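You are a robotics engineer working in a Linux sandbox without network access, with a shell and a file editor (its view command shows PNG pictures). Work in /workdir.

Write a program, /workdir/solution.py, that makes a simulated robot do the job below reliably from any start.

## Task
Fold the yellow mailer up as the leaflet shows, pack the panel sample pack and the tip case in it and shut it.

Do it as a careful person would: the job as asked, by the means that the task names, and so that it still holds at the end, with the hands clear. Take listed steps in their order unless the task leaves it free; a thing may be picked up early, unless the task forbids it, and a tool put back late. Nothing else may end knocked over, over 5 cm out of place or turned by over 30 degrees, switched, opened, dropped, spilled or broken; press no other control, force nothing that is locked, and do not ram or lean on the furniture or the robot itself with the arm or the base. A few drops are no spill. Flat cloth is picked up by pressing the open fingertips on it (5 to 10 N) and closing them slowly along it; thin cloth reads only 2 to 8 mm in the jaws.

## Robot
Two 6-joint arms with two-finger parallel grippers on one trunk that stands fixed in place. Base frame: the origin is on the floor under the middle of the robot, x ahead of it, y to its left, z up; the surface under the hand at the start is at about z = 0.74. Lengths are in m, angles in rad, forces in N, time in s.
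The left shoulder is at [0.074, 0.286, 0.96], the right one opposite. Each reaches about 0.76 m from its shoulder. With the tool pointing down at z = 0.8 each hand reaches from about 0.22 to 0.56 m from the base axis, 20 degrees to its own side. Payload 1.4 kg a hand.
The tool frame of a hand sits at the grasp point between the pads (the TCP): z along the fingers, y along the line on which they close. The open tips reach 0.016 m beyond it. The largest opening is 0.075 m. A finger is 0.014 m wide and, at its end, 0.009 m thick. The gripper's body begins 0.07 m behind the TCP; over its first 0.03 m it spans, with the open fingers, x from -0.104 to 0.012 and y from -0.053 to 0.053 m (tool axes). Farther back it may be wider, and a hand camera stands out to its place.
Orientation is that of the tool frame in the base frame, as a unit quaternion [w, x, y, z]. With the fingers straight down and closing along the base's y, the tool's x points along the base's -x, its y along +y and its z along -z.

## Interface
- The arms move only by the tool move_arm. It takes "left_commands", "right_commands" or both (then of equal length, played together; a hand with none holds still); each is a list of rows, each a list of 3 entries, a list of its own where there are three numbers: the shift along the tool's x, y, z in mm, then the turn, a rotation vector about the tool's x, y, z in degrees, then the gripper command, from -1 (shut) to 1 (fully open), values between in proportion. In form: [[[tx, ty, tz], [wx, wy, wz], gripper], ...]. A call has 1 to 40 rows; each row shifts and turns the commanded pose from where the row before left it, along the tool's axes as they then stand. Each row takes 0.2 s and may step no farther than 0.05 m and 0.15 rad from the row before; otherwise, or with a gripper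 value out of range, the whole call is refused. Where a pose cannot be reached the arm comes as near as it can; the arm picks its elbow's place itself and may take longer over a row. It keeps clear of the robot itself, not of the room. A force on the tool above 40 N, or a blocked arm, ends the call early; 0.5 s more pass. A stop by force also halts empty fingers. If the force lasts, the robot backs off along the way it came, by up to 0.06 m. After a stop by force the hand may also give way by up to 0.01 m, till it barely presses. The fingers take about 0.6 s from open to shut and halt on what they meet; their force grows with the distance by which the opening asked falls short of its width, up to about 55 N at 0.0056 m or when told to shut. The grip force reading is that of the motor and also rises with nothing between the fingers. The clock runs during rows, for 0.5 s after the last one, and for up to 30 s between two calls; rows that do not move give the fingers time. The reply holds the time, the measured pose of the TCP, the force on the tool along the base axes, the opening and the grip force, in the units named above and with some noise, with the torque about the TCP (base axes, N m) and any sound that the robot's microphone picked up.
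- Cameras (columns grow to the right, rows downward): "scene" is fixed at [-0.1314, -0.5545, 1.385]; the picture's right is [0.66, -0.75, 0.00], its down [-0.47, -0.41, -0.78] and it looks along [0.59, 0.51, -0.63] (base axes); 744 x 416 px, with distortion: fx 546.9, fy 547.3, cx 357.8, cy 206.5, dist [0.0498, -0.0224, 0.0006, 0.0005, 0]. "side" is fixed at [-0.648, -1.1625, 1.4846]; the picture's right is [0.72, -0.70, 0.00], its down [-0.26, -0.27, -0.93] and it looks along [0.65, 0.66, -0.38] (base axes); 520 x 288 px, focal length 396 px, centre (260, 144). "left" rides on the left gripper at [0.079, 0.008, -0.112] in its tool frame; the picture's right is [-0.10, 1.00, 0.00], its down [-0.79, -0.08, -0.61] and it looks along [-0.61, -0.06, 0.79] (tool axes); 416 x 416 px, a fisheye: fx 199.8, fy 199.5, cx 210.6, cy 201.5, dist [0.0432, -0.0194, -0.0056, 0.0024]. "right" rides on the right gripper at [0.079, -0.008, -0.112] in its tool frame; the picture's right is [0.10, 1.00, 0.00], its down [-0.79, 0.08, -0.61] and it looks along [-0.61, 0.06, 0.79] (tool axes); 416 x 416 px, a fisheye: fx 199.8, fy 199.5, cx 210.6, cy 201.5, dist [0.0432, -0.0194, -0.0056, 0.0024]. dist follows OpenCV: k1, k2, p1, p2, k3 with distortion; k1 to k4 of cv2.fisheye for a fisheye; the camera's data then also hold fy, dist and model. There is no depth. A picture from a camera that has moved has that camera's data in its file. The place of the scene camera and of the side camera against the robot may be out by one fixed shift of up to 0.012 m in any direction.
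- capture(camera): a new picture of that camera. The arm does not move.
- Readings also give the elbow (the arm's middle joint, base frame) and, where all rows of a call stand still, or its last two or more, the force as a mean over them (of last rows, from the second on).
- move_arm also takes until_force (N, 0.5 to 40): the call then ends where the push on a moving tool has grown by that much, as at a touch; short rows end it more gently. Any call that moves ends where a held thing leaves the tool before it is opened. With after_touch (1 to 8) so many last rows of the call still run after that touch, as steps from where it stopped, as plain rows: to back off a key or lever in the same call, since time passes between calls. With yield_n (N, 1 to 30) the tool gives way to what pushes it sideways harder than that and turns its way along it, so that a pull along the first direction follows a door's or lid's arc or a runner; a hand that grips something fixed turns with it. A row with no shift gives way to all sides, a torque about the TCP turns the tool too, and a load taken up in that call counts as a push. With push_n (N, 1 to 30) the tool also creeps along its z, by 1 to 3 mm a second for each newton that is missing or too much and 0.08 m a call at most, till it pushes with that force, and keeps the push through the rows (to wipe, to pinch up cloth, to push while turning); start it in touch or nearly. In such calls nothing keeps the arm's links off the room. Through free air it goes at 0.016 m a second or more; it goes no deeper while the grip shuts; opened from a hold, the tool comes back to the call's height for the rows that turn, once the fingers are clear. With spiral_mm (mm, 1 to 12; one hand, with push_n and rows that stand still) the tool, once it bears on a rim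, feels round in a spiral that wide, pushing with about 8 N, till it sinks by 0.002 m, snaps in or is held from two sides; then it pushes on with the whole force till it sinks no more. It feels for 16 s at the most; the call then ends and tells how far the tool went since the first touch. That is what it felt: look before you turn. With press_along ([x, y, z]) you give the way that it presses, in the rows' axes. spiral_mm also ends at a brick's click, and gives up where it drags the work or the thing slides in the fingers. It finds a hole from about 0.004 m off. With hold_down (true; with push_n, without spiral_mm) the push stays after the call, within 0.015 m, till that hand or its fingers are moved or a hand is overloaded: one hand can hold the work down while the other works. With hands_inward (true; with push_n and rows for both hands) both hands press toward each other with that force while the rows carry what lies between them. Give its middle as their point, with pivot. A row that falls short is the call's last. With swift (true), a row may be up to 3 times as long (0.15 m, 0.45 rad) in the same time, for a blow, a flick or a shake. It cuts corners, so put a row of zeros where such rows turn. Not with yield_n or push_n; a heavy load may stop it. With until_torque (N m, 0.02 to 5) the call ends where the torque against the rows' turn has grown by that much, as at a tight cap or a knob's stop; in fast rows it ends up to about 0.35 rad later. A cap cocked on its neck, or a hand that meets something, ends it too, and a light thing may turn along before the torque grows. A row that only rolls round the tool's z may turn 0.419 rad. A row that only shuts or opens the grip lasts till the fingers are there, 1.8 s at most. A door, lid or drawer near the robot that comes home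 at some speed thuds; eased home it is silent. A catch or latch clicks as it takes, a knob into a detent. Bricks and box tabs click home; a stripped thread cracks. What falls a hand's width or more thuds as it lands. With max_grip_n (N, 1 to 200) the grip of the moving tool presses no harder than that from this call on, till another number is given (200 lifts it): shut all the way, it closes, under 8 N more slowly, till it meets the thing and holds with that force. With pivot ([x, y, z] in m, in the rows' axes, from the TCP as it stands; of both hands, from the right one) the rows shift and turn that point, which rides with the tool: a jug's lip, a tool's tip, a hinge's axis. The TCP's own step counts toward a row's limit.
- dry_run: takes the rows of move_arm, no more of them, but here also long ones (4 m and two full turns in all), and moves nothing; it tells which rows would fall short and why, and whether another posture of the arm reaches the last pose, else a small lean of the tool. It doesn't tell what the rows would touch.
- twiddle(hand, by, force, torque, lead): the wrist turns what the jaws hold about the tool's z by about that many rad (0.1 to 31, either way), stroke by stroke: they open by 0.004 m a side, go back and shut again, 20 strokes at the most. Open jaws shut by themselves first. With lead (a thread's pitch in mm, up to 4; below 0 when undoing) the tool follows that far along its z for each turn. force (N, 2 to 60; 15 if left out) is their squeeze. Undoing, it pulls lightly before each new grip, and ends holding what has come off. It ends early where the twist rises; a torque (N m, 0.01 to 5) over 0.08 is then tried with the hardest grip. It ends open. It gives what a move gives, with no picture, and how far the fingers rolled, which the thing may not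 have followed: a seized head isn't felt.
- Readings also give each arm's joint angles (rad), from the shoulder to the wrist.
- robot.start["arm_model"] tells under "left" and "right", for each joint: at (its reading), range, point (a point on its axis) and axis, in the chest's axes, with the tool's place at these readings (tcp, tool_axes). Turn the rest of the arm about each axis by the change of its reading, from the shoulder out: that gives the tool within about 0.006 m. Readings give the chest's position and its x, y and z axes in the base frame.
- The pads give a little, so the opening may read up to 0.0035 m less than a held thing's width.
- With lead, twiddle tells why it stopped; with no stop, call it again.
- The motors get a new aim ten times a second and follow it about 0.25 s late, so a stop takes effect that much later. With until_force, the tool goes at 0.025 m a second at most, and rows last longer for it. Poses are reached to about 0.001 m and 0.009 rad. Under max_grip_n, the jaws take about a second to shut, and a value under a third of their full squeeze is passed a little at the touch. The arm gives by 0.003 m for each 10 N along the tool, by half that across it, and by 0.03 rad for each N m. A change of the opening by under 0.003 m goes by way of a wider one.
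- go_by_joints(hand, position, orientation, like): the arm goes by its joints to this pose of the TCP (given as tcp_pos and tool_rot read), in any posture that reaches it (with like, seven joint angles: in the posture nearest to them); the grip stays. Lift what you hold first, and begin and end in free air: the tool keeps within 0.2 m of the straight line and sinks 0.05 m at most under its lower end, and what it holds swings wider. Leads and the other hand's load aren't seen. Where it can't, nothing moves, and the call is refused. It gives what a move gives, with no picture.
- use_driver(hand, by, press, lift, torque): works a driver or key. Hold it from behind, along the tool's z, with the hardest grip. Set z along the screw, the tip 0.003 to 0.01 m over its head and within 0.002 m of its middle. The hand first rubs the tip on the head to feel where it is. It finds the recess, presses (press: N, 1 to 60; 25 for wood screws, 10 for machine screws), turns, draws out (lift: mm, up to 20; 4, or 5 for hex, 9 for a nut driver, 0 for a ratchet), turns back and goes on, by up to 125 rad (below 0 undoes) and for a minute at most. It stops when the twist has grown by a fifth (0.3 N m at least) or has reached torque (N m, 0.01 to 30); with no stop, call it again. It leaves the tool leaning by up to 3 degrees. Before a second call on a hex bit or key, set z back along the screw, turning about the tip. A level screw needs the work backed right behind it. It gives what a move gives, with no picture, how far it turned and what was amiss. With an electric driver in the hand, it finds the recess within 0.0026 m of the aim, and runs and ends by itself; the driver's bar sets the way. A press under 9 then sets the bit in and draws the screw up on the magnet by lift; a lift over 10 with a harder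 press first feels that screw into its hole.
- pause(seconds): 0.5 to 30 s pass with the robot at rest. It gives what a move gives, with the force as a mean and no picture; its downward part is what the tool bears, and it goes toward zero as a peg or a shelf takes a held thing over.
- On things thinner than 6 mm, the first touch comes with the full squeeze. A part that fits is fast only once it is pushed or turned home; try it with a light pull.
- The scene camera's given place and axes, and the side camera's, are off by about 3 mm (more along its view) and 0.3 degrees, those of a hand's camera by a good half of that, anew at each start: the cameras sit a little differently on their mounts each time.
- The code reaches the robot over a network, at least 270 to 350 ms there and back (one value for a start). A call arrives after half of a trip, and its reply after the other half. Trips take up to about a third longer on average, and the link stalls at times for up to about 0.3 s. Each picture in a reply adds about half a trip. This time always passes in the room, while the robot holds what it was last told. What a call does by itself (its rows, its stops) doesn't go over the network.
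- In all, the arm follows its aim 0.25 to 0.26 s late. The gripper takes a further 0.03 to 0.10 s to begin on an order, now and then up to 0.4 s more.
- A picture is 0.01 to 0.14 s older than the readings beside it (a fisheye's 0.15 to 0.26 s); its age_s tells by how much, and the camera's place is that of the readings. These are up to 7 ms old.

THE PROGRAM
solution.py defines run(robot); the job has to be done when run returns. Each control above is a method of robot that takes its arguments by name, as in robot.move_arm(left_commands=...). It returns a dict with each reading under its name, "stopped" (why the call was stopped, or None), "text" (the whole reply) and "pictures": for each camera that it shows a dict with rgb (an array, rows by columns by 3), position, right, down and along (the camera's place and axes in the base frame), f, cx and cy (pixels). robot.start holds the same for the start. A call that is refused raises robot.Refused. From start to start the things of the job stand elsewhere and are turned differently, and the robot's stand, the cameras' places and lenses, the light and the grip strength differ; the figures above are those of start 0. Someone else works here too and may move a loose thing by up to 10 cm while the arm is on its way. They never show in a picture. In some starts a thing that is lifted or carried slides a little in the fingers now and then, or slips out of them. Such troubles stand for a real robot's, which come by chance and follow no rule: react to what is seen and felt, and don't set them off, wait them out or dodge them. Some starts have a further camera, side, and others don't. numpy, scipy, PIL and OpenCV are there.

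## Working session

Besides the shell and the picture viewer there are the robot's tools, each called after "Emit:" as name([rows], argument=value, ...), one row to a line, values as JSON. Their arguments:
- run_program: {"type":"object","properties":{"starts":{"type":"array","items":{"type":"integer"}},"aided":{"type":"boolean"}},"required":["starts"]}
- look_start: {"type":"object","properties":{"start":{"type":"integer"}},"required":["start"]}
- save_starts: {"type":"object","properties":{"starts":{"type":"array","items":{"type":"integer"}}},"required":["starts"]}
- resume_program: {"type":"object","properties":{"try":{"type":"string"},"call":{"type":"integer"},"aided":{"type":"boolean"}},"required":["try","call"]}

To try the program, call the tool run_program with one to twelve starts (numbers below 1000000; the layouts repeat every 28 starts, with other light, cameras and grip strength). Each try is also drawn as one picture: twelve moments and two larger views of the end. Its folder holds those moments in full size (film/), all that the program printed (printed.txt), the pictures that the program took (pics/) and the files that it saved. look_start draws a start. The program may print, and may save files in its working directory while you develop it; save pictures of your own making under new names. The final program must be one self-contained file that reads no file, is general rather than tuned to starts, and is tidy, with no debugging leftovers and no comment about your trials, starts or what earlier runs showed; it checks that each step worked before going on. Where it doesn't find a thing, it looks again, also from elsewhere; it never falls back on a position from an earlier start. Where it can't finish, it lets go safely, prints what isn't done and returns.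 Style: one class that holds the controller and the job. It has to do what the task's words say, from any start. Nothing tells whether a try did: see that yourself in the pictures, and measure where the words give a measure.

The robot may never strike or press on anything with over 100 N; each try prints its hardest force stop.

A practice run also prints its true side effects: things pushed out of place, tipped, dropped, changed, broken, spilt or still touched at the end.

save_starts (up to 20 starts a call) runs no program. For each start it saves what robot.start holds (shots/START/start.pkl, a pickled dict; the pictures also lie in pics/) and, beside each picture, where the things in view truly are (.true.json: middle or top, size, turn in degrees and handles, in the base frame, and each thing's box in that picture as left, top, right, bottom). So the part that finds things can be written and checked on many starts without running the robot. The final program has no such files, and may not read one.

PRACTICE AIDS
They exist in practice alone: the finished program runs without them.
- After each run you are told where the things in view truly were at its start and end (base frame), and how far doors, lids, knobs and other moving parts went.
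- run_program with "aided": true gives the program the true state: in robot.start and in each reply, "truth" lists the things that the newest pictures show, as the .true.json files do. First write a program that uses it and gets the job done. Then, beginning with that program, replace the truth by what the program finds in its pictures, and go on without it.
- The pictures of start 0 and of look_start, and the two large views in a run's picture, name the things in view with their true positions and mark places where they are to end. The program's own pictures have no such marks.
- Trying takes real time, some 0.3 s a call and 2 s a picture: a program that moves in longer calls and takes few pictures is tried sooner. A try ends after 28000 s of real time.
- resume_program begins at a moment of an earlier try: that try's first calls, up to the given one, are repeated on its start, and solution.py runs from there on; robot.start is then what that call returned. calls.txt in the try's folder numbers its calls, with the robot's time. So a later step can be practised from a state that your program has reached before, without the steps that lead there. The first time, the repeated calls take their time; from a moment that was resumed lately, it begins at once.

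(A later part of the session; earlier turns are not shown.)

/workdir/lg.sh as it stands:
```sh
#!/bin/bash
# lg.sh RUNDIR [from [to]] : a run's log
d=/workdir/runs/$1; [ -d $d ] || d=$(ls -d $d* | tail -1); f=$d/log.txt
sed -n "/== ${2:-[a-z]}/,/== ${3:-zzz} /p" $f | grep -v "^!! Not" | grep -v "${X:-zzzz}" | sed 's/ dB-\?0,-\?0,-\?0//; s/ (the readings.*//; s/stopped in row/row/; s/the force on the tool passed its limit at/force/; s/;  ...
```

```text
truly, at the end (base frame, m): yellow mailer middle [0.331, -0.255, 0.742], turned -81.0 degrees; panel sample pack middle [0.242, -0.48, 0.749], turned 20.0 degrees; yellow mailer inside top [0.335, -0.254, 0.743], turned -81.0 degrees; tip case middle [0.459, -0.081, 0.748], turned -179.0 degrees; yellow mailer right front ear middle [0.284, -0.372, 0.768], turned to 0.5 degrees (shut 90.0, open 0.0); yellow mailer front wall middle [0.267, -0.265, 0.769], turned to 69.0 degrees (shut 90.0, open 0.0); yellow mailer right outer wall middle [0.348, -0.372, 0.742], turned to 0.0 degrees (shut 90.0, open 0.0); yellow mailer right wall top middle [0.353, -0.404, 0.742], turned to 0.1 degrees (shut 90.0, open 0.0); yellow mailer right inner wall middle [0.358, -0.436, 0.742], turned to -0.0 degrees (shut 90.0, open 0.0); yellow mailer left front ear middle [0.251, -0.157, 0.768], turned to 0.0 degrees (shut 90.0, open 0.0); yellow mailer right back ear middle [0.428, -0.35, 0.742], turned to 0.1 degrees (shut 90.0, open 0.0); driver card middle [0.156, -0.53, 0.76], turned -130.0 degrees; yellow mailer back wall middle [0.414, -0.243, 0.741], turned to 0.1 degrees (shut 90.0, open 0.0); yellow mailer left outer wall middle [0.313, -0.138, 0.742], turned to 0.0 degrees (shut 90.0, open 0.0); yellow mailer left wall top middle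 [0.308, -0.106, 0.742], turned to 0.0 degrees (shut 90.0, open 0.0); yellow mailer left back ear middle [0.396, -0.135, 0.742], turned to 0.1 degrees (shut 90.0, open 0.0)
truly, parts that move: yellow mailer left inner wall turns from 90 (shut) to 0 (open) degrees: 0 at the start, 0 to 0 on the way, 0 at the end; yellow mailer left wall top turns from 90 (shut) to 0 (open) degrees: 0 at the start, 0 to 0 on the way, 0 at the end; yellow mailer left outer wall turns from 90 (shut) to 0 (open) degrees: 0 at the start, 0 to 0 on the way, 0 at the end; yellow mailer left front ear turns from 90 (shut) to 0 (open) degrees: -0 at the start, -0 to -0 on the way, -0 at the end; yellow mailer left back ear turns from 90 (shut) to 0 (open) degrees: 0 at the start, 0 to 0 on the way, 0 at the end; yellow mailer back wall turns from 90 (shut) to 0 (open) degrees: -0 at the start, -0 to -0 on the way, -0 at the end; yellow mailer front wall turns from 90 (shut) to 0 (open) degrees: 0 at the start, 0 to 0 on the way, 0 at the end; yellow mailer right outer wall turns from 90 (shut) to 0 (open) degrees: -0 at the start, -0 to -0 on the way, -0 at the end
While folding the back wall: the sample pack has moved.
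While folding the back wall: the tip case has moved.
While folding the back wall: the right arm has no room.
While folding the back wall: the right arm has no room.
Not done: folding the back wall, folding the front wall, folding the left back ear, foldin
 fm:1 rfw:6 fbw:4

start 3: the program ran to its end; ended at 473 s after 207 calls; force stops 1, the hardest at 40 N; side effects: none; picture: runs/089_start3/film.png
truly, at the start (base frame, m): yellow mailer middle [0.36, -0.335, 0.742], turned -141.0 degrees; panel sample pack middle [0.449, -0.022, 0.749], turned 42.0 degrees; yellow mailer inside top [0.363, -0.339, 0.744], turned -141.0 degrees; tip case middle [0.634, -0.064, 0.748], turned 105.0 degrees; yellow mailer front wall middle [0.308, -0.271, 0.742], turned to 0.0 degrees (shut 90.0, open 0.0); yellow mailer right outer wall middle [0.269, -0.41, 0.742], turned to 0.4 degrees (shut 90.0, open 0.0); yellow mailer right front ear middle [0.224, -0.34, 0.742], turned to 0.4 degrees (shut 90.0, open 0.0); yellow mailer back wall middle [0.413, -0.401, 0.742], turned to 0.0 degrees (shut 90.0, open 0.0); yellow mailer right wall top middle [0.243, -0.43, 0.742], turned to 0.0 degrees (shut 90.0, open 0.0); yellow mailer right back ear middle [0.327, -0.468, 0.742], turned to 0.4 degrees (shut 90.0, open 0.0); yellow mailer right inner wall middle [0.218, -0.45, 0.741], turned to 0.0 degrees (shut 90.0, open 0.0); yellow mailer left outer wall middle [0.452, -0.261, 0.743], turned to -0.1 degrees (shut 90.0, open 0.0); yellow mailer left front ear middle [0.393, -0.203, 0.743], turned to -0.0 degrees (shut 90.0, open 0.0); yellow mailer left back ear middle [0.497, -0.331, 0.743], turned to 0.0 degrees (shut 90.0, open 0.0); yellow mailer lid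 middle [0.464, -0.464, 0.743], turned to 0.1 degrees (shut 90.0, open 0.0); yellow mailer left wall top middle [0.478, -0.241, 0.744], turned to -0.0 degrees (shut 90.0, open 0.0)
truly, at the end (base frame, m): yellow mailer middle [0.268, -0.199, 0.742], turned -110.0 degrees; panel sample pack middle [0.407, -0.474, 0.749], turned -139.0 degrees; yellow mailer inside top [0.271, -0.2, 0.744], turned -110.0 degrees; tip case middle [0.556, -0.028, 0.748], turned 74.0 degrees; yellow mailer right front ear middle [0.169, -0.278, 0.767], turned to -0.1 degrees (shut 90.0, open 0.0); yellow mailer right wall top middle [0.216, -0.34, 0.742], turned to 0.0 degrees (shut 90.0, open 0.0); yellow mailer right outer wall middle [0.227, -0.31, 0.742], turned to 0.5 degrees (shut 90.0, open 0.0); yellow mailer right inner wall middle [0.205, -0.371, 0.742], turned to 0.0 degrees (shut 90.0, open 0.0); yellow mailer right back ear middle [0.307, -0.329, 0.742], turned to 0.7 degrees (shut 90.0, open 0.0); yellow mailer front wall middle [0.206, -0.176, 0.769], turned to 65.8 degrees (shut 90.0, open 0.0); yellow mailer right lid wing middle [0.39, -0.348, 0.742], turned to 1.0 degrees (shut 90.0, open 0.0); brake nut middle [0.152, -0.477, 0.747], turned -135.0 degrees; yellow mailer back wall middle [0.346, -0.228, 0.742], turned to 0.0 degrees (shut 90.0, open 0.0); driver card middle [0.226, -0.53, 0.76], turned -130.0 degrees; yellow mailer lid middle [0.423, -0.256, 0.742], turned to 0.3 degrees (shut 90.0, open 0.0); brake disc middle [0.057, -0.431, 0.744], turned -135.0 degrees
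truly, parts that move: yellow mailer front wall turns from 90 (shut) to 0 (open) degrees: 0 at the start, 0 to 0 on the way, 0 at the end; yellow mailer right outer wall turns from 90 (shut) to 0 (open) degrees: 0.4 at the start, 0.4 to 0.6 on the way, 0.5 at the end; yellow mailer right front ear turns from 90 (shut) to 0 (open) degrees: 0.4 at the start, 0.4 to 0.5 on the way, 0.5 at the end; yellow mailer back wall turns from 90 (shut) to 0 (open) degrees: 0 at the start, 0 to 0.8 on the way, 0.4 at the end; yellow mailer right wall top turns from 90 (shut) to 0 (open) degrees: 0 at the start, 0 to 0 on the way, 0 at the end; yellow mailer right back ear turns from 90 (shut) to 0 (open) degrees: 0.4 at the start, 0.4 to 0.5 on the way, 0.5 at the end; yellow mailer right inner wall turns from 90 (shut) to 0 (open) degrees: 0 at the start, 0 to 0 on the way, 0 at the end; yellow mailer left outer wall turns from 90 (shut) to 0 (open) degrees: -0.1 at the start, -0.1 to 0.2 on the way, 0.2 at the end
While raising the front wall: stopped in row 1 (right hand): the force on the tool passed 
While folding the back wall: the right arm fell short.
While folding the back wall: the left arm fell short.
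While folding the back wall: the left arm fell short.
While folding the back wall: the left arm fell short.
Not done: folding the back wall, folding the front wall, folding the left back ear, foldin
 fm:1 rfw:4 fbw:4

start 4: the program ran to its end; ended at 516 s after 220 calls; force stops 0; side effects: none; picture: runs/089_start4/film.png
truly, at the start (base frame, m): yellow mailer middle [0.41, -0.002, 0.744], turned -107.0 degrees; panel sample pack middle [0.35, 0.218, 0.749], turned 174.0 degrees; yellow mailer inside top [0.414, -0.003, 0.746], turned -107.0 degrees; tip case middle [0.49, 0.281, 0.748], turned -126.0 degrees; yellow mailer left front ear middle [0.362, 0.125, 0.746], turned to -0.0 degrees (shut 90.0, open 0.0); yellow mailer left inner wall middle [0.463, 0.173, 0.747], turned to -0.0 degrees (shut 90.0, open 0.0); yellow mailer right front ear middle [0.3, -0.083, 0.742], turned to 0.9 degrees (shut 90.0, open 0.0); yellow mailer left wall top middle [0.453, 0.142, 0.747], turned to -0.0 degrees (shut 90.0, open 0.0); yellow mailer left outer wall middle [0.444, 0.111, 0.747], turned to -0.5 degrees (shut 90.0, open 0.0); yellow mailer front wall middle [0.33, 0.022, 0.744], turned to -0.0 degrees (shut 90.0, open 0.0); yellow mailer right outer wall middle [0.376, -0.115, 0.742], turned to 1.0 degrees (shut 90.0, open 0.0); yellow mailer right wall top middle [0.366, -0.147, 0.742], turned to 0.2 degrees (shut 90.0, open 0.0); yellow mailer right inner wall middle [0.357, -0.178, 0.742], turned to 0.1 degrees (shut 90.0, open 0.0); yellow mailer right back ear middle [0.457, -0.13, 0.742], turned to 0.6 degrees (shut 90.0, open 0.0); yellow mailer left back ear middle [0.52, 0.078, 0.747], turned to -0.0 degrees (shut 90.0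, open 0.0); yellow mailer back wall middle [0.49, -0.026, 0.744], turned to -0.4 degrees (shut 90.0, open 0.0)
truly, at the end (base frame, m): yellow mailer middle [0.46, 0.191, 0.769], turned -110.0 degrees; panel sample pack middle [0.6, -0.304, 0.749], turned 159.0 degrees; yellow mailer inside top [0.464, 0.189, 0.768], turned -110.0 degrees; tip case middle [0.582, 0.359, 0.748], turned -107.0 degrees; yellow mailer front wall middle [0.408, 0.21, 0.823], turned to 45.8 degrees (shut 90.0, open 0.0); yellow mailer left front ear middle [0.446, 0.311, 0.823], turned to -0.0 degrees (shut 90.0, open 0.0); feed gear middle [0.28, -0.38, 0.744], turned -90.0 degrees; brake disc middle [0.295, -0.315, 0.744], turned -90.0 degrees; feed gear middle [0.28, -0.44, 0.744], turned -90.0 degrees; yellow mailer right front ear middle [0.37, 0.108, 0.82], turned to -0.7 degrees (shut 90.0, open 0.0); pressure washer middle [0.375, -0.36, 0.744], turned -90.0 degrees; feed roller middle [0.28, -0.5, 0.745], turned -90.0 degrees; brake nut middle [0.395, -0.28, 0.747], turned -90.0 degrees; feed roller middle [0.28, -0.56, 0.745], turned -90.0 degrees; wire spool middle [0.475, -0.35, 0.757], turned -90.0 degrees; yellow mailer left outer wall middle [0.5, 0.302, 0.77], turned to -0.5 degrees (shut 90.0, open 0.0)
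truly, parts that move: yellow mailer left front ear turns from 90 (shut) to 0 (open) degrees: -0 at the start, -0 to -0 on the way, -0 at the end; yellow mailer left inner wall turns from 90 (shut) to 0 (open) degrees: -0 at the start, -0 to -0 on the way, -0 at the end; yellow mailer right front ear turns from 90 (shut) to 0 (open) degrees: 0.9 at the start, 0.9 to 1.4 on the way, 1.4 at the end; yellow mailer left wall top turns from 90 (shut) to 0 (open) degrees: -0 at the start, -0 to -0 on the way, -0 at the end; yellow mailer left outer wall turns from 90 (shut) to 0 (open) degrees: -0.5 at the start, -0.5 to -0 on the way, -0 at the end; yellow mailer front wall turns from 90 (shut) to 0 (open) degrees: -0 at the start, -0 to 20.7 on the way, 20.7 at the end; yellow mailer right outer wall turns from 90 (shut) to 0 (open) degrees: 1 at the start, 1 to 1.2 on the way, 1.1 at the end; yellow mailer right wall top turns from 90 (shut) to 0 (open) degrees: 0.2 at the start, 0.2 to 0.2 on the way, 0.2 at the end
While folding the back wall: the mailer has moved.
While folding the back wall: the tip case is not where it was.
While folding the back wall: an item is not in sight.
Not done: folding the back wall, folding the front wall, folding the left back ear, foldin
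 fm:1 rfw:4 fbw:4

start 5: the program ran to its end; ended at 983 s after 453 calls; force stops 0; side effects: none; picture: runs/089_start5/film.png
truly, at the start (base frame, m): yellow mailer middle [0.462, -0.11, 0.741], turned -165.0 degrees; panel sample pack middle [0.52, 0.07, 0.749], turned 154.0 degrees; yellow mailer inside top [0.463, -0.114, 0.743], turned -165.0 degrees; tip case middle [0.578, 0.113, 0.748], turned 145.0 degrees; yellow mailer right outer wall middle [0.348, -0.141, 0.741], turned to -0.0 degrees (shut 90.0, open 0.0); yellow mailer right wall top middle [0.317, -0.15, 0.741], turned to 0.0 degrees (shut 90.0, open 0.0); yellow mailer right back ear middle [0.379, -0.218, 0.741], turned to 0.0 degrees (shut 90.0, open 0.0); yellow mailer right inner wall middle [0.286, -0.159, 0.741], turned to 0.0 degrees (shut 90.0, open 0.0); yellow mailer right front ear middle [0.335, -0.06, 0.741], turned to -0.0 degrees (shut 90.0, open 0.0); yellow mailer back wall middle [0.484, -0.191, 0.741], turned to -0.0 degrees (shut 90.0, open 0.0); yellow mailer right lid wing middle [0.411, -0.296, 0.741], turned to 0.0 degrees (shut 90.0, open 0.0); yellow mailer front wall middle [0.44, -0.03, 0.741], turned to 0.0 degrees (shut 90.0, open 0.0); yellow mailer lid middle [0.506, -0.269, 0.741], turned to -0.0 degrees (shut 90.0, open 0.0); yellow mailer left back ear middle [0.589, -0.16, 0.741], turned to 0.0 degrees (shut 90.0, open 0.0); yellow mailer left outer wall middle [0.576, -0.078, 0.741], turned to -0.0 degrees (shut 90.0, open 0.0); yellow mailer left front ear middle [0.545, -0.002, 0.741], turned to -0.0 degrees (shut 90.0, open 0.0)
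truly, at the end (base frame, m): yellow mailer middle [0.377, -0.061, 0.741], turned -85.0 degrees; panel sample pack middle [0.516, 0.073, 0.749], turned 159.0 degrees; yellow mailer inside top [0.381, -0.061, 0.743], turned -85.0 degrees; tip case middle [0.512, 0.197, 0.748], turned 123.0 degrees; driver card middle [0.226, -0.46, 0.76], turned -130.0 degrees; yellow mailer right lid wing middle [0.444, -0.154, 0.853], turned to 0.7 degrees (shut 90.0, open 0.0); wire spool middle [0.159, -0.513, 0.757], turned -135.0 degrees; yellow mailer right wall top middle [0.385, -0.146, 0.801], turned to 89.9 degrees (shut 90.0, open 0.0); yellow mailer right front ear middle [0.353, -0.149, 0.771], turned to 89.4 degrees (shut 90.0, open 0.0); yellow mailer tuck flap middle [0.437, -0.056, 0.931], turned to 1.5 degrees (shut 90.0, open 0.0); yellow mailer right outer wall middle [0.385, -0.149, 0.771], turned to 89.5 degrees (shut 90.0, open 0.0); yellow mailer right inner wall middle [0.384, -0.142, 0.772], turned to 89.4 degrees (shut 90.0, open 0.0); yellow mailer right back ear middle [0.416, -0.143, 0.771], turned to 89.4 degrees (shut 90.0, open 0.0); yellow mailer left lid wing middle [0.426, 0.042, 0.853], turned to 0.3 degrees (shut 90.0, open 0.0); yellow mailer lid middle [0.435, -0.056, 0.853], turned to 1.4 degrees (shut 90.0, open 0.0); yellow mailer front wall middle [0.321, -0.066, 0.771], turned to 86.3 degrees (shut 90.0, open 0.0)
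truly, parts that move: yellow mailer right outer wall turns from 90 (shut) to 0 (open) degrees: -0 at the start, -0 to -0 on the way, -0 at the end; yellow mailer right wall top turns from 90 (shut) to 0 (open) degrees: 0 at the start, 0 to 0 on the way, 0 at the end; yellow mailer right back ear turns from 90 (shut) to 0 (open) degrees: 0 at the start, 0 to 0 on the way, 0 at the end; yellow mailer right inner wall turns from 90 (shut) to 0 (open) degrees: 0 at the start, 0 to 0 on the way, 0 at the end; yellow mailer right front ear turns from 90 (shut) to 0 (open) degrees: -0 at the start, -0 to -0 on the way, -0 at the end; yellow mailer back wall turns from 90 (shut) to 0 (open) degrees: -0 at the start, -0 to -0 on the way, -0 at the end; yellow mailer right lid wing turns from 90 (shut) to 0 (open) degrees: 0 at the start, 0 to 0 on the way, 0 at the end; yellow mailer front wall turns from 90 (shut) to 0 (open) degrees: 0 at the start, 0 to 0.1 on the way, 0.1 at the end
Not done: packing the tip case, packing the sample pack, folding the right wing, folding t
 fm:1 rfw:3 fbw:1 ffw:2 flbe:1 flfe:1 frbe:1 frfe:1 rrw:1 rlw:1 ptc:4

start 8: the program ran to its end; ended at 1239 s after 559 calls; force stops 6, the hardest at 42 N; side effects: none; picture: runs/089_start8/film.png
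truly, at the start (base frame, m): yellow mailer middle [0.339, -0.149, 0.741], turned -176.0 degrees; panel sample pack middle [0.571, -0.202, 0.749], turned 76.0 degrees; yellow mailer inside top [0.339, -0.153, 0.743], turned -176.0 degrees; tip case middle [0.466, 0.027, 0.748], turned 135.0 degrees; yellow mailer front wall middle [0.333, -0.066, 0.741], turned to 0.0 degrees (shut 90.0, open 0.0); yellow mailer right front ear middle [0.224, -0.075, 0.741], turned to -0.0 degrees (shut 90.0, open 0.0); yellow mailer back wall middle [0.345, -0.232, 0.741], turned to -0.0 degrees (shut 90.0, open 0.0); yellow mailer right back ear middle [0.237, -0.239, 0.741], turned to 0.0 degrees (shut 90.0, open 0.0); yellow mailer lid middle [0.351, -0.314, 0.741], turned to -0.0 degrees (shut 90.0, open 0.0); yellow mailer right lid wing middle [0.253, -0.321, 0.741], turned to 0.0 degrees (shut 90.0, open 0.0); yellow mailer right outer wall middle [0.221, -0.157, 0.741], turned to -0.0 degrees (shut 90.0, open 0.0); yellow mailer left back ear middle [0.453, -0.222, 0.741], turned to 0.0 degrees (shut 90.0, open 0.0); yellow mailer left lid wing middle [0.45, -0.307, 0.741], turned to 0.0 degrees (shut 90.0, open 0.0); yellow mailer left front ear middle [0.441, -0.059, 0.741], turned to -0.0 degrees (shut 90.0, open 0.0); yellow mailer right wall top middle [0.188, -0.16, 0.741], turned to 0.0 degrees (shut 90.0, open 0.0); yellow mailer tuck flap middle [0.357, -0.392, 0.741], turned to -0.0 degrees (shut 90.0, open 0.0)
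truly, at the end (base frame, m): yellow mailer middle [0.404, -0.197, 0.741], turned -77.0 degrees; panel sample pack middle [0.596, -0.196, 0.749], turned 82.0 degrees; yellow mailer inside top [0.408, -0.196, 0.743], turned -77.0 degrees; tip case middle [0.432, -0.191, 0.751], turned -76.0 degrees; yellow mailer tuck flap middle [0.471, -0.182, 0.931], turned to 0.2 degrees (shut 90.0, open 0.0); yellow mailer right wall top middle [0.424, -0.28, 0.8], turned to 91.9 degrees (shut 90.0, open 0.0); yellow mailer right lid wing middle [0.488, -0.279, 0.853], turned to 0.2 degrees (shut 90.0, open 0.0); yellow mailer front wall middle [0.35, -0.21, 0.771], turned to 85.7 degrees (shut 90.0, open 0.0); yellow mailer lid middle [0.466, -0.183, 0.853], turned to 0.8 degrees (shut 90.0, open 0.0); yellow mailer right outer wall middle [0.425, -0.284, 0.771], turned to 89.5 degrees (shut 90.0, open 0.0); yellow mailer right inner wall middle [0.423, -0.277, 0.771], turned to 87.4 degrees (shut 90.0, open 0.0); driver card middle [0.12, -0.495, 0.76], turned -130.0 degrees; yellow mailer right back ear middle [0.456, -0.273, 0.772], turned to 89.4 degrees (shut 90.0, open 0.0); yellow mailer left wall top middle [0.385, -0.114, 0.801], turned to 90.4 degrees (shut 90.0, open 0.0); brake nut middle [0.046, -0.442, 0.747], turned -135.0 degrees; yellow mailer left front ear middle [0.353, -0.122, 0.771], turned to 89.4 degrees (shut 90.0, open 0.0)
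truly, parts that move: yellow mailer front wall turns from 90 (shut) to 0 (open) degrees: 0 at the start, 0 to 0 on the way, 0 at the end; yellow mailer right front ear turns from 90 (shut) to 0 (open) degrees: -0 at the start, -0 to -0 on the way, -0 at the end; yellow mailer back wall turns from 90 (shut) to 0 (open) degrees: -0 at the start, -0 to -0 on the way, -0 at the end; yellow mailer right back ear turns from 90 (shut) to 0 (open) degrees: 0 at the start, 0 to 0 on the way, 0 at the end; yellow mailer lid turns from 90 (shut) to 0 (open) degrees: -0 at the start, -0 to -0 on the way, -0 at the end; yellow mailer right lid wing turns from 90 (shut) to 0 (open) degrees: 0 at the start, 0 to 0 on the way, 0 at the end; yellow mailer right outer wall turns from 90 (shut) to 0 (open) degrees: -0 at the start, -0 to -0 on the way, -0 at the end; yellow mailer left back ear turns from 90 (shut) to 0 (open) degrees: 0 at the start, 0 to 0 on the way, 0 at the end
While folding the left front ear: the left arm fell short.
While packing the tip case: stopped in row 1 (right hand): the force on the tool passed it
While packing the tip case: the tip case is not where it was.
While packing the sample pack: the sample pack is not where it was.
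While packing the sample pack: stopped in row 7 (right hand): the held thing left the tool
While packing the sample pack: an item is not in sight.
While packing the sample pack: the sample pack has moved.
Not done: packing the sample pack, folding the right wing, folding the tuck flap, folding 
 fm:1 rfw:5 fbw:1 ffw:2 flbe:1 flfe:2 frbe:1 frfe:1 rrw:1 rlw:1 ptc:3 psp:4

start 9: the program ran to its end; ended at 824 s after 367 calls; force stops 4, the hardest at 66 N; side effects: none; picture: runs/089_start9/film.png
truly, at the start (base frame, m): yellow mailer middle [0.316, -0.138, 0.741], turned -108.0 degrees; panel sample pack middle [0.489, 0.114, 0.749], turned -43.0 degrees; yellow mailer inside top [0.319, -0.139, 0.743], turned -108.0 degrees; tip case middle [0.663, -0.067, 0.748], turned 39.0 degrees; yellow mailer left front ear middle [0.271, -0.009, 0.741], turned to -0.0 degrees (shut 90.0, open 0.0); yellow mailer left inner wall middle [0.372, 0.037, 0.741], turned to 0.0 degrees (shut 90.0, open 0.0); yellow mailer left wall top middle [0.362, 0.006, 0.741], turned to 0.0 degrees (shut 90.0, open 0.0); yellow mailer left outer wall middle [0.352, -0.025, 0.741], turned to -0.0 degrees (shut 90.0, open 0.0); yellow mailer right outer wall middle [0.28, -0.25, 0.741], turned to -0.0 degrees (shut 90.0, open 0.0); yellow mailer front wall middle [0.236, -0.112, 0.741], turned to 0.0 degrees (shut 90.0, open 0.0); yellow mailer right front ear middle [0.204, -0.216, 0.741], turned to -0.0 degrees (shut 90.0, open 0.0); yellow mailer back wall middle [0.395, -0.163, 0.741], turned to -0.0 degrees (shut 90.0, open 0.0); yellow mailer right wall top middle [0.27, -0.281, 0.741], turned to 0.0 degrees (shut 90.0, open 0.0); yellow mailer right back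 ear middle [0.361, -0.266, 0.741], turned to 0.0 degrees (shut 90.0, open 0.0); yellow mailer right inner wall middle [0.26, -0.312, 0.741], turned to 0.0 degrees (shut 90.0, open 0.0); yellow mailer left back ear middle [0.427, -0.059, 0.741], turned to 0.0 degrees (shut 90.0, open 0.0)
truly, at the end (base frame, m): yellow mailer middle [0.345, -0.108, 0.741], turned -68.0 degrees; panel sample pack middle [0.451, 0.15, 0.749], turned -60.0 degrees; yellow mailer inside top [0.349, -0.106, 0.743], turned -68.0 degrees; tip case middle [0.686, -0.06, 0.748], turned 44.0 degrees; driver card middle [0.191, -0.424, 0.76], turned -130.0 degrees; yellow mailer right front ear middle [0.312, -0.238, 0.752], turned to 0.4 degrees (shut 90.0, open 0.0); brake nut middle [0.117, -0.371, 0.747], turned -135.0 degrees; yellow mailer right lid wing middle [0.466, -0.165, 0.847], turned to 0.3 degrees (shut 90.0, open 0.0); wire spool middle [0.124, -0.477, 0.757], turned -135.0 degrees; yellow mailer right inner wall middle [0.414, -0.278, 0.742], turned to 0.3 degrees (shut 90.0, open 0.0); yellow mailer right wall top middle [0.402, -0.248, 0.742], turned to 0.3 degrees (shut 90.0, open 0.0); yellow mailer right outer wall middle [0.39, -0.217, 0.742], turned to 0.1 degrees (shut 90.0, open 0.0); yellow mailer front wall middle [0.27, -0.138, 0.752], turned to 22.1 degrees (shut 90.0, open 0.0); yellow mailer tuck flap middle [0.453, -0.064, 0.921], turned to 0.4 degrees (shut 90.0, open 0.0); yellow mailer right back ear middle [0.445, -0.185, 0.768], turned to 0.3 degrees (shut 90.0, open 0.0); yellow mailer lid middle [0.43, -0.074, 0.847], turned to 0.1 degrees (shut 90.0, open 0.0)
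truly, parts that move: yellow mailer left front ear turns from 90 (shut) to 0 (open) degrees: -0 at the start, -0 to 0.2 on the way, 0.2 at the end; yellow mailer left inner wall turns from 90 (shut) to 0 (open) degrees: 0 at the start, 0 to 0 on the way, 0 at the end; yellow mailer left wall top turns from 90 (shut) to 0 (open) degrees: 0 at the start, 0 to 0 on the way, 0 at the end; yellow mailer left outer wall turns from 90 (shut) to 0 (open) degrees: -0 at the start, -0 to -0 on the way, 0 at the end; yellow mailer right outer wall turns from 90 (shut) to 0 (open) degrees: -0 at the start, -0 to -0 on the way, -0 at the end; yellow mailer front wall turns from 90 (shut) to 0 (open) degrees: 0 at the start, 0 to 0 on the way, 0 at the end; yellow mailer right front ear turns from 90 (shut) to 0 (open) degrees: -0 at the start, -0 to -0 on the way, -0 at the end; yellow mailer back wall turns from 90 (shut) to 0 (open) degrees: -0 at the start, -0 to -0 on the way, -0 at the end
While folding the front wall: stopped in row 7 (right hand): the force on the tool passed 
While folding the front wall: stopped in row 6 (right hand): the force on the tool passed 
While folding the front wall: stopped in row 7 (right hand): the force on the tool passed 
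While folding the front wall: stopped in row 7 (right hand): the force on the tool passed 
Not done: folding the front wall, folding the left back ear, folding the left front ear, f
 fm:1 rfw:7 fbw:1 ffw:4

start 13: the program ran to its end; ended at 1471 s after 690 calls; force stops 0; side effects: none; picture: runs/089_start13/film.png
truly, at the start (base frame, m): yellow mailer middle [0.309, -0.202, 0.741], turned -170.0 degrees; panel sample pack middle [0.581, -0.087, 0.749], turned -70.0 degrees; yellow mailer inside top [0.31, -0.206, 0.743], turned -170.0 degrees; tip case middle [0.615, 0.028, 0.748], turned 167.0 degrees; yellow mailer back wall middle [0.324, -0.284, 0.741], turned to -0.0 degrees (shut 90.0, open 0.0); yellow mailer left back ear middle [0.431, -0.264, 0.741], turned to 0.0 degrees (shut 90.0, open 0.0); yellow mailer lid middle [0.339, -0.365, 0.741], turned to -0.0 degrees (shut 90.0, open 0.0); yellow mailer left lid wing middle [0.436, -0.348, 0.741], turned to 0.0 degrees (shut 90.0, open 0.0); yellow mailer left outer wall middle [0.425, -0.181, 0.741], turned to -0.0 degrees (shut 90.0, open 0.0); yellow mailer front wall middle [0.294, -0.12, 0.741], turned to 0.0 degrees (shut 90.0, open 0.0); yellow mailer left wall top middle [0.458, -0.175, 0.741], turned to 0.0 degrees (shut 90.0, open 0.0); yellow mailer tuck flap middle [0.353, -0.442, 0.741], turned to -0.0 degrees (shut 90.0, open 0.0); yellow mailer right back ear middle [0.217, -0.302, 0.741], turned to 0.0 degrees (shut 90.0, open 0.0); yellow mailer right lid wing middle [0.242, -0.383, 0.741], turned to 0.0 degrees (shut 90.0, open 0.0); yellow mailer left inner wall middle [0.489, -0.169, 0.741], turned to 0.0 degrees (shut 90.0, open 0.0); yellow mailer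 left front ear middle [0.402, -0.102, 0.741], turned to -0.0 degrees (shut 90.0, open 0.0)
truly, at the end (base frame, m): yellow mailer middle [0.439, -0.133, 0.741], turned -76.0 degrees; panel sample pack middle [0.424, -0.139, 0.752], turned -76.0 degrees; yellow mailer inside top [0.443, -0.132, 0.743], turned -76.0 degrees; tip case middle [0.47, -0.132, 0.751], turned -78.0 degrees; yellow mailer tuck flap middle [0.39, -0.145, 0.867], turned to 27.5 degrees (shut 90.0, open 0.0); driver card middle [0.226, -0.46, 0.76], turned -130.0 degrees; brake nut middle [0.152, -0.407, 0.747], turned -135.0 degrees; wire spool middle [0.159, -0.513, 0.757], turned -135.0 degrees; brake disc middle [0.057, -0.361, 0.744], turned -135.0 degrees; pressure washer middle [0.081, -0.449, 0.744], turned -135.0 degrees; yellow mailer right lid wing middle [0.461, -0.204, 0.815], turned to 97.2 degrees (shut 90.0, open 0.0); yellow mailer right wall top middle [0.46, -0.216, 0.801], turned to 90.5 degrees (shut 90.0, open 0.0); yellow mailer right front ear middle [0.428, -0.223, 0.772], turned to 89.4 degrees (shut 90.0, open 0.0); yellow mailer front wall middle [0.385, -0.147, 0.771], turned to 85.0 degrees (shut 90.0, open 0.0); yellow mailer lid middle [0.456, -0.129, 0.832], turned to 57.8 degrees (shut 90.0, open 0.0); yellow mailer right outer wall middle [0.461, -0.219, 0.771], turned to 89.5 degrees (shut 90.0, open 0.0)
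truly, parts that move: yellow mailer back wall turns from 90 (shut) to 0 (open) degrees: -0 at the start, -0 to -0 on the way, -0 at the end; yellow mailer left back ear turns from 90 (shut) to 0 (open) degrees: 0 at the start, 0 to 0 on the way, 0 at the end; yellow mailer lid turns from 90 (shut) to 0 (open) degrees: -0 at the start, -0 to -0 on the way, -0 at the end; yellow mailer left lid wing turns from 90 (shut) to 0 (open) degrees: 0 at the start, 0 to 0 on the way, 0 at the end; yellow mailer left outer wall turns from 90 (shut) to 0 (open) degrees: -0 at the start, -0 to -0 on the way, 0 at the end; yellow mailer front wall turns from 90 (shut) to 0 (open) degrees: 0 at the start, 0 to 0 on the way, 0 at the end; yellow mailer left wall top turns from 90 (shut) to 0 (open) degrees: 0 at the start, 0 to 0 on the way, 0 at the end; yellow mailer tuck flap turns from 90 (shut) to 0 (open) degrees: -0 at the start, -0 to -0 on the way, -0 at the end
While folding the left front ear: the left arm fell short.
Not done: shutting the lid
 fm:1 rfw:3 fbw:1 ffw:2 flbe:1 flfe:2 frbe:1 frfe:1 rrw:1 rlw:1 ptc:2 psp:1 frw:1 ftf:2 flw:1 sl:4

start 19: the program ran to its end; ended at 1238 s after 556 calls; force stops 0; side effects: none; picture: runs/089_start19/film.png
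truly, at the start (base frame, m): yellow mailer middle [0.417, -0.006, 0.741], turned -122.0 degrees; panel sample pack middle [0.506, 0.271, 0.749], turned -19.0 degrees; yellow mailer inside top [0.421, -0.008, 0.743], turned -122.0 degrees; tip case middle [0.562, 0.352, 0.748], turned 23.0 degrees; yellow mailer right front ear middle [0.29, -0.054, 0.741], turned to -0.0 degrees (shut 90.0, open 0.0); yellow mailer right outer wall middle [0.354, -0.106, 0.741], turned to -0.0 degrees (shut 90.0, open 0.0); yellow mailer right wall top middle [0.337, -0.134, 0.741], turned to 0.0 degrees (shut 90.0, open 0.0); yellow mailer front wall middle [0.347, 0.038, 0.741], turned to 0.0 degrees (shut 90.0, open 0.0); yellow mailer right inner wall middle [0.319, -0.161, 0.741], turned to 0.0 degrees (shut 90.0, open 0.0); yellow mailer left front ear middle [0.406, 0.13, 0.741], turned to -0.0 degrees (shut 90.0, open 0.0); yellow mailer right back ear middle [0.429, -0.142, 0.741], turned to 0.0 degrees (shut 90.0, open 0.0); yellow mailer back wall middle [0.488, -0.051, 0.741], turned to -0.0 degrees (shut 90.0, open 0.0); yellow mailer left wall top middle [0.498, 0.121, 0.741], turned to 0.0 degrees (shut 90.0, open 0.0); yellow mailer left inner wall middle [0.515, 0.149, 0.741], turned to 0.0 degrees (shut 90.0, open 0.0); yellow mailer left outer wall middle [0.48, 0.094, 0.741], turned to -0.0 degrees (shut 90.0, open 0.0); brake nut middle [0.395, -0.28, 0.747], turned -90.0 degrees
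truly, at the end (base frame, m): yellow mailer middle [0.388, -0.009, 0.741], turned -84.0 degrees; panel sample pack middle [0.375, -0.014, 0.752], turned 96.0 degrees; yellow mailer inside top [0.392, -0.008, 0.743], turned -84.0 degrees; tip case middle [0.422, -0.01, 0.751], turned 97.0 degrees; feed gear middle [0.28, -0.38, 0.744], turned -90.0 degrees; brake disc middle [0.295, -0.315, 0.744], turned -90.0 degrees; feed gear middle [0.28, -0.44, 0.744], turned -90.0 degrees; pressure washer middle [0.375, -0.36, 0.744], turned -90.0 degrees; feed roller middle [0.28, -0.5, 0.745], turned -90.0 degrees; brake nut middle [0.395, -0.28, 0.747], turned -90.0 degrees; yellow mailer left wall top middle [0.379, 0.076, 0.8], turned to 91.1 degrees (shut 90.0, open 0.0); feed roller middle [0.28, -0.56, 0.745], turned -90.0 degrees; yellow mailer left front ear middle [0.347, 0.073, 0.772], turned to 89.4 degrees (shut 90.0, open 0.0); wire spool middle [0.475, -0.35, 0.757], turned -90.0 degrees; yellow mailer left outer wall middle [0.379, 0.08, 0.771], turned to 89.5 degrees (shut 90.0, open 0.0); yellow mailer left inner wall middle [0.38, 0.072, 0.771], turned to 88.2 degrees (shut 90.0, open 0.0)
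truly, parts that move: yellow mailer right front ear turns from 90 (shut) to 0 (open) degrees: -0 at the start, -0 to -0 on the way, 0 at the end; yellow mailer right outer wall turns from 90 (shut) to 0 (open) degrees: -0 at the start, -0 to -0 on the way, 0 at the end; yellow mailer right wall top turns from 90 (shut) to 0 (open) degrees: 0 at the start, 0 to 0 on the way, 0 at the end; yellow mailer front wall turns from 90 (shut) to 0 (open) degrees: 0 at the start, 0 to 0 on the way, 0 at the end; yellow mailer right inner wall turns from 90 (shut) to 0 (open) degrees: 0 at the start, 0 to 0 on the way, 0 at the end; yellow mailer left front ear turns from 90 (shut) to 0 (open) degrees: -0 at the start, -0 to -0 on the way, -0 at the end; yellow mailer right back ear turns from 90 (shut) to 0 (open) degrees: 0 at the start, 0 to 0 on the way, 0 at the end; yellow mailer back wall turns from 90 (shut) to 0 (open) degrees: -0 at the start, -0 to -0 on the way, -0 at the end
While folding the right front ear: the right arm fell short.
The mailer is folded, packed and shut.
 fm:1 rfw:2 fbw:1 ffw:1 flbe:1 flfe:1 frbe:1 frfe:2 rrw:1 rlw:1 ptc:2 psp:1 frw:1 ftf:2 flw:1 sl:1

start 21: the program ran to its end; ended at 534 s after 296 calls; force stops 12, the hardest at 54 N; side effects: none; picture: runs/089_start21/film.png
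truly, at the start (base frame, m): yellow mailer middle [0.238, -0.217, 0.741], turned 114.0 degrees; panel sample pack middle [0.477, -0.065, 0.749], turned -57.0 degrees; yellow mailer inside top [0.234, -0.219, 0.743], turned 114.0 degrees; tip case middle [0.329, -0.004, 0.748], turned -165.0 degrees; yellow mailer left wall top middle [0.3, -0.355, 0.741], turned to 0.0 degrees (shut 90.0, open 0.0); yellow mailer left inner wall middle [0.313, -0.385, 0.741], turned to 0.0 degrees (shut 90.0, open 0.0); yellow mailer left outer wall middle [0.286, -0.325, 0.741], turned to -0.0 degrees (shut 90.0, open 0.0); yellow mailer right front ear middle [0.269, -0.085, 0.741], turned to -0.0 degrees (shut 90.0, open 0.0); yellow mailer left front ear middle [0.357, -0.283, 0.741], turned to -0.0 degrees (shut 90.0, open 0.0); yellow mailer right inner wall middle [0.164, -0.05, 0.741], turned to -0.0 degrees (shut 90.0, open 0.0); yellow mailer right wall top middle [0.177, -0.08, 0.741], turned to -0.0 degrees (shut 90.0, open 0.0); yellow mailer left back ear middle [0.207, -0.35, 0.741], turned to 0.0 degrees (shut 90.0, open 0.0); yellow mailer right outer wall middle [0.19, -0.11, 0.741], turned to -0.0 degrees (shut 90.0, open 0.0); yellow mailer front wall middle [0.314, -0.184, 0.741], turned to 0.0 degrees (shut 90.0, open 0.0); leaflet middle [0.542, -0.466, 0.873], turned -140.0 degrees; yellow mailer back wall middle [0.162, -0.252, 0.741], turned to -0.0 degrees (shut 90.0, open 0.0)
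truly, at the end (base frame, m): yellow mailer middle [0.256, -0.21, 0.742], turned 116.0 degrees; panel sample pack middle [0.477, -0.065, 0.749], turned -57.0 degrees; yellow mailer inside top [0.253, -0.212, 0.743], turned 116.0 degrees; tip case middle [0.329, -0.004, 0.748], turned -165.0 degrees; yellow mailer left back ear middle [0.23, -0.344, 0.742], turned to 0.1 degrees (shut 90.0, open 0.0); yellow mailer left outer wall middle [0.308, -0.317, 0.742], turned to 0.5 degrees (shut 90.0, open 0.0); yellow mailer left wall top middle [0.322, -0.346, 0.742], turned to -0.0 degrees (shut 90.0, open 0.0); yellow mailer left inner wall middle [0.336, -0.375, 0.742], turned to -0.0 degrees (shut 90.0, open 0.0); yellow mailer left lid wing middle [0.15, -0.371, 0.742], turned to 0.0 degrees (shut 90.0, open 0.0); yellow mailer back wall middle [0.181, -0.247, 0.742], turned to -0.0 degrees (shut 90.0, open 0.0); yellow mailer left front ear middle [0.377, -0.272, 0.745], turned to 0.0 degrees (shut 90.0, open 0.0); yellow mailer lid middle [0.107, -0.282, 0.742], turned to -0.0 degrees (shut 90.0, open 0.0); driver card middle [0.12, -0.495, 0.76], turned -130.0 degrees; yellow mailer front wall middle [0.331, -0.174, 0.745], turned to 7.7 degrees (shut 90.0, open 0.0); brake nut middle [0.046, -0.442, 0.747], turned -135.0 degrees; yellow mailer tuck flap middle [0.037, -0.316, 0.742], turned to 0.0 degrees (shut 90.0, open 0.0)
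truly, parts that move: yellow mailer left wall top turns from 90 (shut) to 0 (open) degrees: 0 at the start, 0 to 0 on the way, 0 at the end; yellow mailer left inner wall turns from 90 (shut) to 0 (open) degrees: 0 at the start, 0 to 0 on the way, 0 at the end; yellow mailer left outer wall turns from 90 (shut) to 0 (open) degrees: -0 at the start, -0 to -0 on the way, 0 at the end; yellow mailer right front ear turns from 90 (shut) to 0 (open) degrees: -0 at the start, -0 to -0 on the way, -0 at the end; yellow mailer left front ear turns from 90 (shut) to 0 (open) degrees: -0 at the start, -0 to -0 on the way, 0 at the end; yellow mailer right inner wall turns from 90 (shut) to 0 (open) degrees: -0 at the start, -0 to -0 on the way, -0 at the end; yellow mailer right wall top turns from 90 (shut) to 0 (open) degrees: -0 at the start, -0 to -0 on the way, -0 at the end; yellow mailer left back ear turns from 90 (shut) to 0 (open) degrees: 0 at the start, 0 to 0 on the way, 0 at the end
While raising the front wall: stopped in row 1 (right hand): the force on the tool passed 
Not done: raising the front wall, folding the back wall, folding the front wall, folding t
 fm:1 rfw:12

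start 23: the program ran to its end; ended at 455 s after 200 calls; force stops 0; side effects: none; picture: runs/089_start23/film.png
truly, at the start (base frame, m): yellow mailer middle [0.296, -0.217, 0.741], turned 12.0 degrees; panel sample pack middle [0.584, -0.087, 0.749], turned 38.0 degrees; yellow mailer inside top [0.295, -0.213, 0.743], turned 12.0 degrees; tip case middle [0.492, 0.032, 0.748], turned 39.0 degrees; yellow mailer tuck flap middle [0.243, 0.021, 0.741], turned to -0.0 degrees (shut 90.0, open 0.0); yellow mailer lid middle [0.26, -0.056, 0.741], turned to -0.0 degrees (shut 90.0, open 0.0); yellow mailer front wall middle [0.314, -0.299, 0.741], turned to 0.0 degrees (shut 90.0, open 0.0); yellow mailer right lid wing middle [0.356, -0.034, 0.741], turned to 0.0 degrees (shut 90.0, open 0.0); yellow mailer right front ear middle [0.42, -0.274, 0.741], turned to -0.0 degrees (shut 90.0, open 0.0); yellow mailer left lid wing middle [0.164, -0.077, 0.741], turned to 0.0 degrees (shut 90.0, open 0.0); yellow mailer back wall middle [0.278, -0.136, 0.741], turned to -0.0 degrees (shut 90.0, open 0.0); yellow mailer left front ear middle [0.208, -0.321, 0.741], turned to -0.0 degrees (shut 90.0, open 0.0); yellow mailer right back ear middle [0.384, -0.114, 0.741], turned to 0.0 degrees (shut 90.0, open 0.0); yellow mailer right outer wall middle [0.411, -0.192, 0.741], turned to -0.0 degrees (shut 90.0, open 0.0); yellow mailer right wall top middle [0.443, -0.185, 0.741], turned to 0.0 degrees (shut 90.0, open 0.0); yellow mailer left back ear middle [0.172, -0.161, 0.741], turned to 0.0 degrees (shut 90.0, open 0.0)
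truly, at the end (base frame, m): yellow mailer middle [0.316, -0.114, 0.742], turned -57.0 degrees; panel sample pack middle [0.368, -0.473, 0.749], turned -60.0 degrees; yellow mailer inside top [0.319, -0.112, 0.743], turned -57.0 degrees; tip case middle [0.28, -0.473, 0.748], turned -80.0 degrees; yellow mailer right front ear middle [0.315, -0.245, 0.763], turned to -0.8 degrees (shut 90.0, open 0.0); driver card middle [0.156, -0.46, 0.76], turned -130.0 degrees; yellow mailer front wall middle [0.255, -0.154, 0.764], turned to 49.3 degrees (shut 90.0, open 0.0); yellow mailer right wall top middle [0.399, -0.24, 0.742], turned to -0.0 degrees (shut 90.0, open 0.0); yellow mailer right inner wall middle [0.417, -0.267, 0.742], turned to -0.0 degrees (shut 90.0, open 0.0); yellow mailer right outer wall middle [0.381, -0.213, 0.742], turned to 0.0 degrees (shut 90.0, open 0.0); wire spool middle [0.088, -0.513, 0.757], turned -135.0 degrees; yellow mailer left inner wall middle [0.215, 0.039, 0.742], turned to -0.0 degrees (shut 90.0, open 0.0); yellow mailer left wall top middle [0.233, 0.012, 0.742], turned to -0.0 degrees (shut 90.0, open 0.0); yellow mailer left back ear middle [0.324, 0.022, 0.742], turned to 0.0 degrees (shut 90.0, open 0.0); yellow mailer left lid wing middle [0.4, 0.06, 0.742], turned to 0.1 degrees (shut 90.0, open 0.0); yellow mailer left front ear middle [0.196, -0.063, 0.763], turned to 0.0 degrees (shut 90.0, open 0.0)
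truly, parts that move: yellow mailer tuck flap turns from 90 (shut) to 0 (open) degrees: -0 at the start, -0 to -0 on the way, -0 at the end; yellow mailer lid turns from 90 (shut) to 0 (open) degrees: -0 at the start, -0 to -0 on the way, -0 at the end; yellow mailer front wall turns from 90 (shut) to 0 (open) degrees: 0 at the start, 0 to 0.1 on the way, 0.1 at the end; yellow mailer right lid wing turns from 90 (shut) to 0 (open) degrees: 0 at the start, 0 to 0 on the way, 0 at the end; yellow mailer right front ear turns from 90 (shut) to 0 (open) degrees: -0 at the start, -0 to -0 on the way, 0 at the end; yellow mailer left lid wing turns from 90 (shut) to 0 (open) degrees: 0 at the start, 0 to 0 on the way, 0 at the end; yellow mailer back wall turns from 90 (shut) to 0 (open) degrees: -0 at the start, -0 to -0 on the way, -0 at the end; yellow mailer left front ear turns from 90 (shut) to 0 (open) degrees: -0 at the start, -0 to -0 on the way, -0 at the end
While folding the back wall: the tip case has moved.
While folding the back wall: the tip case has moved.
While folding the back wall: the front is out of the right hand's reach.
While folding the back wall: the front is out of the right hand's reach.
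Not done: folding the back wall, folding the front wall, folding the left back ear, foldin
 fm:1 rfw:4 fbw:4
```

```bash
cd /workdir; cp -r src old/src_089; for k in 0 1 2 3 4 5 8 9 13 19 21 23; do echo -n "$k: "; tail -1 runs/089_start$k/log.txt | cut -c8-; done; grep -h "^probe\|^wall" runs/089_start5/log.txt runs/089_start19/log.txt runs/089_start4/log.txt | grep -v "^wall w" | tr '\n' ';' | sed 's/probe //g'; echo; for k in 0 9 21 2; do echo "-- $k"; ./lg.sh 089_start$k rfw fbw | grep -v "^==\|^lifted.*w[0-9.]* g0 #[0-9]* [-0-9,]* ln[-0-9,]* F[-0-9,]* $" | sed 's/ #[0-9]* [-0-9,]* ln/ ln/; s/ g[0-9]* ln/ ln/; s/ (right hand)//' | cut -c1-60 | head -21 | tr '\n' '|'; echo; done
```

```text
0: call 656 t 1438 cpu 118 wall 1863 rss 239
1: call 650 t 1432 cpu 122 wall 1803 rss 239
2: call 157 t 367 cpu 70 wall 469 rss 225
3: call 207 t 473 cpu 74 wall 568 rss 246
4: call 220 t 516 cpu 97 wall 782 rss 256
5: call 453 t 983 cpu 77 wall 1293 rss 220
8: call 559 t 1239 cpu 127 wall 1585 rss 249
9: call 367 t 823 cpu 98 wall 982 rss 249
13: call 690 t 1470 cpu 117 wall 1855 rss 250
19: call 556 t 1238 cpu 102 wall 1616 rss 250
21: call 296 t 534 cpu 41 wall 585 rss 242
23: call 200 t 455 cpu 66 wall 563 rss 239
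-6 1 -7.5 -2.0;-6 2 -3.3 -0.9;-6 3 1.7 -0.1;-6 4 8.3 -1.3;-6 5 13.6 -2.3;-6 6 20.5 -2.0;-6 7 26.4 -1.2;-6 8 32.6 -0.6;-6 9 39.6 -2.4;-6 10 44.3 -1.8;-6 11 48.2 -2.9;-6 12 49.2 -11.2;-6 13 51.8 -17.5;-6 14 53.9 -23.1;27 1 -30.0 -1.4;27 2 -23.8 -1.0;27 3 -16.6 -0.3;27 4 -10.8 0.9;27 5 -3.5 -0.5;27 6 3.2 -1.2;27 7 8.1 -1.1;27 8 13.6 -1.7;27 9 19.6 -1.4;27 10 25.1 -1.8;27 11 31.6 -0.6;27 12 36.7 -1.9;27 13 40.3 -3.7;27 14 41.8 -10.5;wall [0.7 0.7] 513.8577193261564;the left arm fell short;wall [-0.  1.] 398.4590539789926;
-- 0
shut w56.9 ln-1,-2 F-2,0,25 |  STOP#60 row 6: force 53 N|roll w62.5 ln-2,29 F-2,6,17 F=12|shut w53.7 ln0,-2 F-2,-2,16 |  STOP#74 row 6: force 52 N|roll w52.5 ln-1,29 F-4,7,18 F=44|lifted w72.4 ln-1,28 F0,0,-2 F=20|shut w55.1 ln-1,-3 F-2,0,17 F=16|  STOP#90 row 6: force 48 N|roll w52.1 ln-2,27 F-3,5,18 F=47|lifted w72.0 ln-2,26 F0,0,-3 F=21|shut w53.9 ln1,-3 F3,-3,16 F=17|  STOP#106 row 6: force 50 N|roll w53.3 ln3,25 F4,6,16 dB1,-3,-0 F=21|lifted w73.5 ln3,26 F0,0,-2 dB0,-5,-0 |shut w53.6 ln0,-2 F-2,-2,17 |  STOP#120 row 5: force 53 N|roll w50.0 ln-1,24 F-5,7,18 F=48|lifted w69.6 ln-1,24 F-1,0,-2 dB1,4,0 F=23|shut w53.5 ln0,-3 F-2,1,16 |roll w47.4 ln1,44 F1,7,18 F=70|
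-- 9
shut w41.6 ln-1,0 F-1,-2,25 |roll w0.2 ln3,44 F3,0,2 dB-1,-4,1 |lifted w19.8 ln4,44 F-1,1,-1 dB-1,-4,1 |shut w57.2 ln-1,-2 F0,-3,24 |roll w3.9 ln4,44 F0,1,0 dB-1,-7,2 |lifted w24.0 ln4,44 F0,0,-3 dB-1,-7,2 |  SHORT#88 right True row 4 (row 4: the arm would meet the r|nudged w0.0 ln-9,0 F3,-2,4 dB-17,3,-1 |shut w57.5 ln-1,-2 F-1,0,24 |roll w8.6 ln4,44 F0,-1,1 dB-1,-9,2 F=13|lifted w28.2 ln4,45 F-1,0,-1 dB-1,-9,2 |  SHORT#118 right True row 3 (row 3: the arm would meet the |nudged w0.2 ln-9,0 F2,-1,3 dB-20,4,0 |shut w49.3 ln-1,-3 F0,-3,17 |roll w49.5 ln2,43 F0,6,16 F=58|lifted w69.1 ln4,44 F1,-1,0 F=29|shut w50.3 ln-1,-2 F1,-1,17 dB0,-3,1 |roll w2.3 ln3,43 F-5,6,1 dB-0,-31,2 F=133|lifted w22.6 ln4,44 F0,0,-3 dB-4,-16,-0 tilt11 F=93 B=2|   see#155 watch wrong0.04 [(965, 0.176), (1093, 0.043), (96| end #155 dB29,31,2 tilt11 |
-- 21
  STOP#120 row 1: force 40 N|!! row 1: force 40 N|shut w56.9 ln-1,-2 F-3,0,23 |  STOP#138 row 4: force 53 N|roll w56.0 ln-2,14 F-4,2,15 F=3|shut w56.0 ln0,-2 F-3,-2,14 |  STOP#152 row 4: force 52 N|roll w54.8 ln-3,14 F-4,3,21 |shut w56.1 ln-1,-2 F-1,1,17 |  STOP#166 row 4: force 54 N|roll w56.1 ln-3,16 F-6,6,24 F=5|shut w56.0 ln-1,-2 F-1,-1,15 |  STOP#182 row 4: force 53 N|roll w58.6 ln-2,14 F-5,5,22 dB-2,-3,0 |shut w55.0 ln0,-2 F2,1,16 |  STOP#198 row 3: force 50 N|roll w54.6 ln0,8 F3,-1,15 |shut w56.7 ln1,-2 F2,-1,14 |  STOP#214 row 3: force 46 N|roll w55.9 ln1,8 F3,-1,16 |shut w55.7 ln-1,-2 F-2,0,16 |
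-- 2
nudged w0.0 ln-9,7 F3,-5,4 dB-3,12,8 |nudged w0.0 ln0,22 F0,-2,3 dB3,22,6 |nudged w0.0 ln-11,20 F2,-5,4 dB-16,33,1 |shut w57.3 ln1,-2 F5,-5,25 |roll w8.1 ln0,43 F0,3,-1 F=12|shut w56.5 ln1,-2 F3,-1,18 |roll w49.3 ln1,44 F2,6,10 F=58|lifted w69.7 ln0,43 F1,0,-2 F=29|shut w50.6 ln1,-2 F2,-3,18 |roll w2.9 ln1,43 F1,2,1 dB1,-22,-2 tilt2 B=2 F=131|lifted w23.4 ln0,43 F1,1,-3 dB3,-3,0 B=0 F=69|
```

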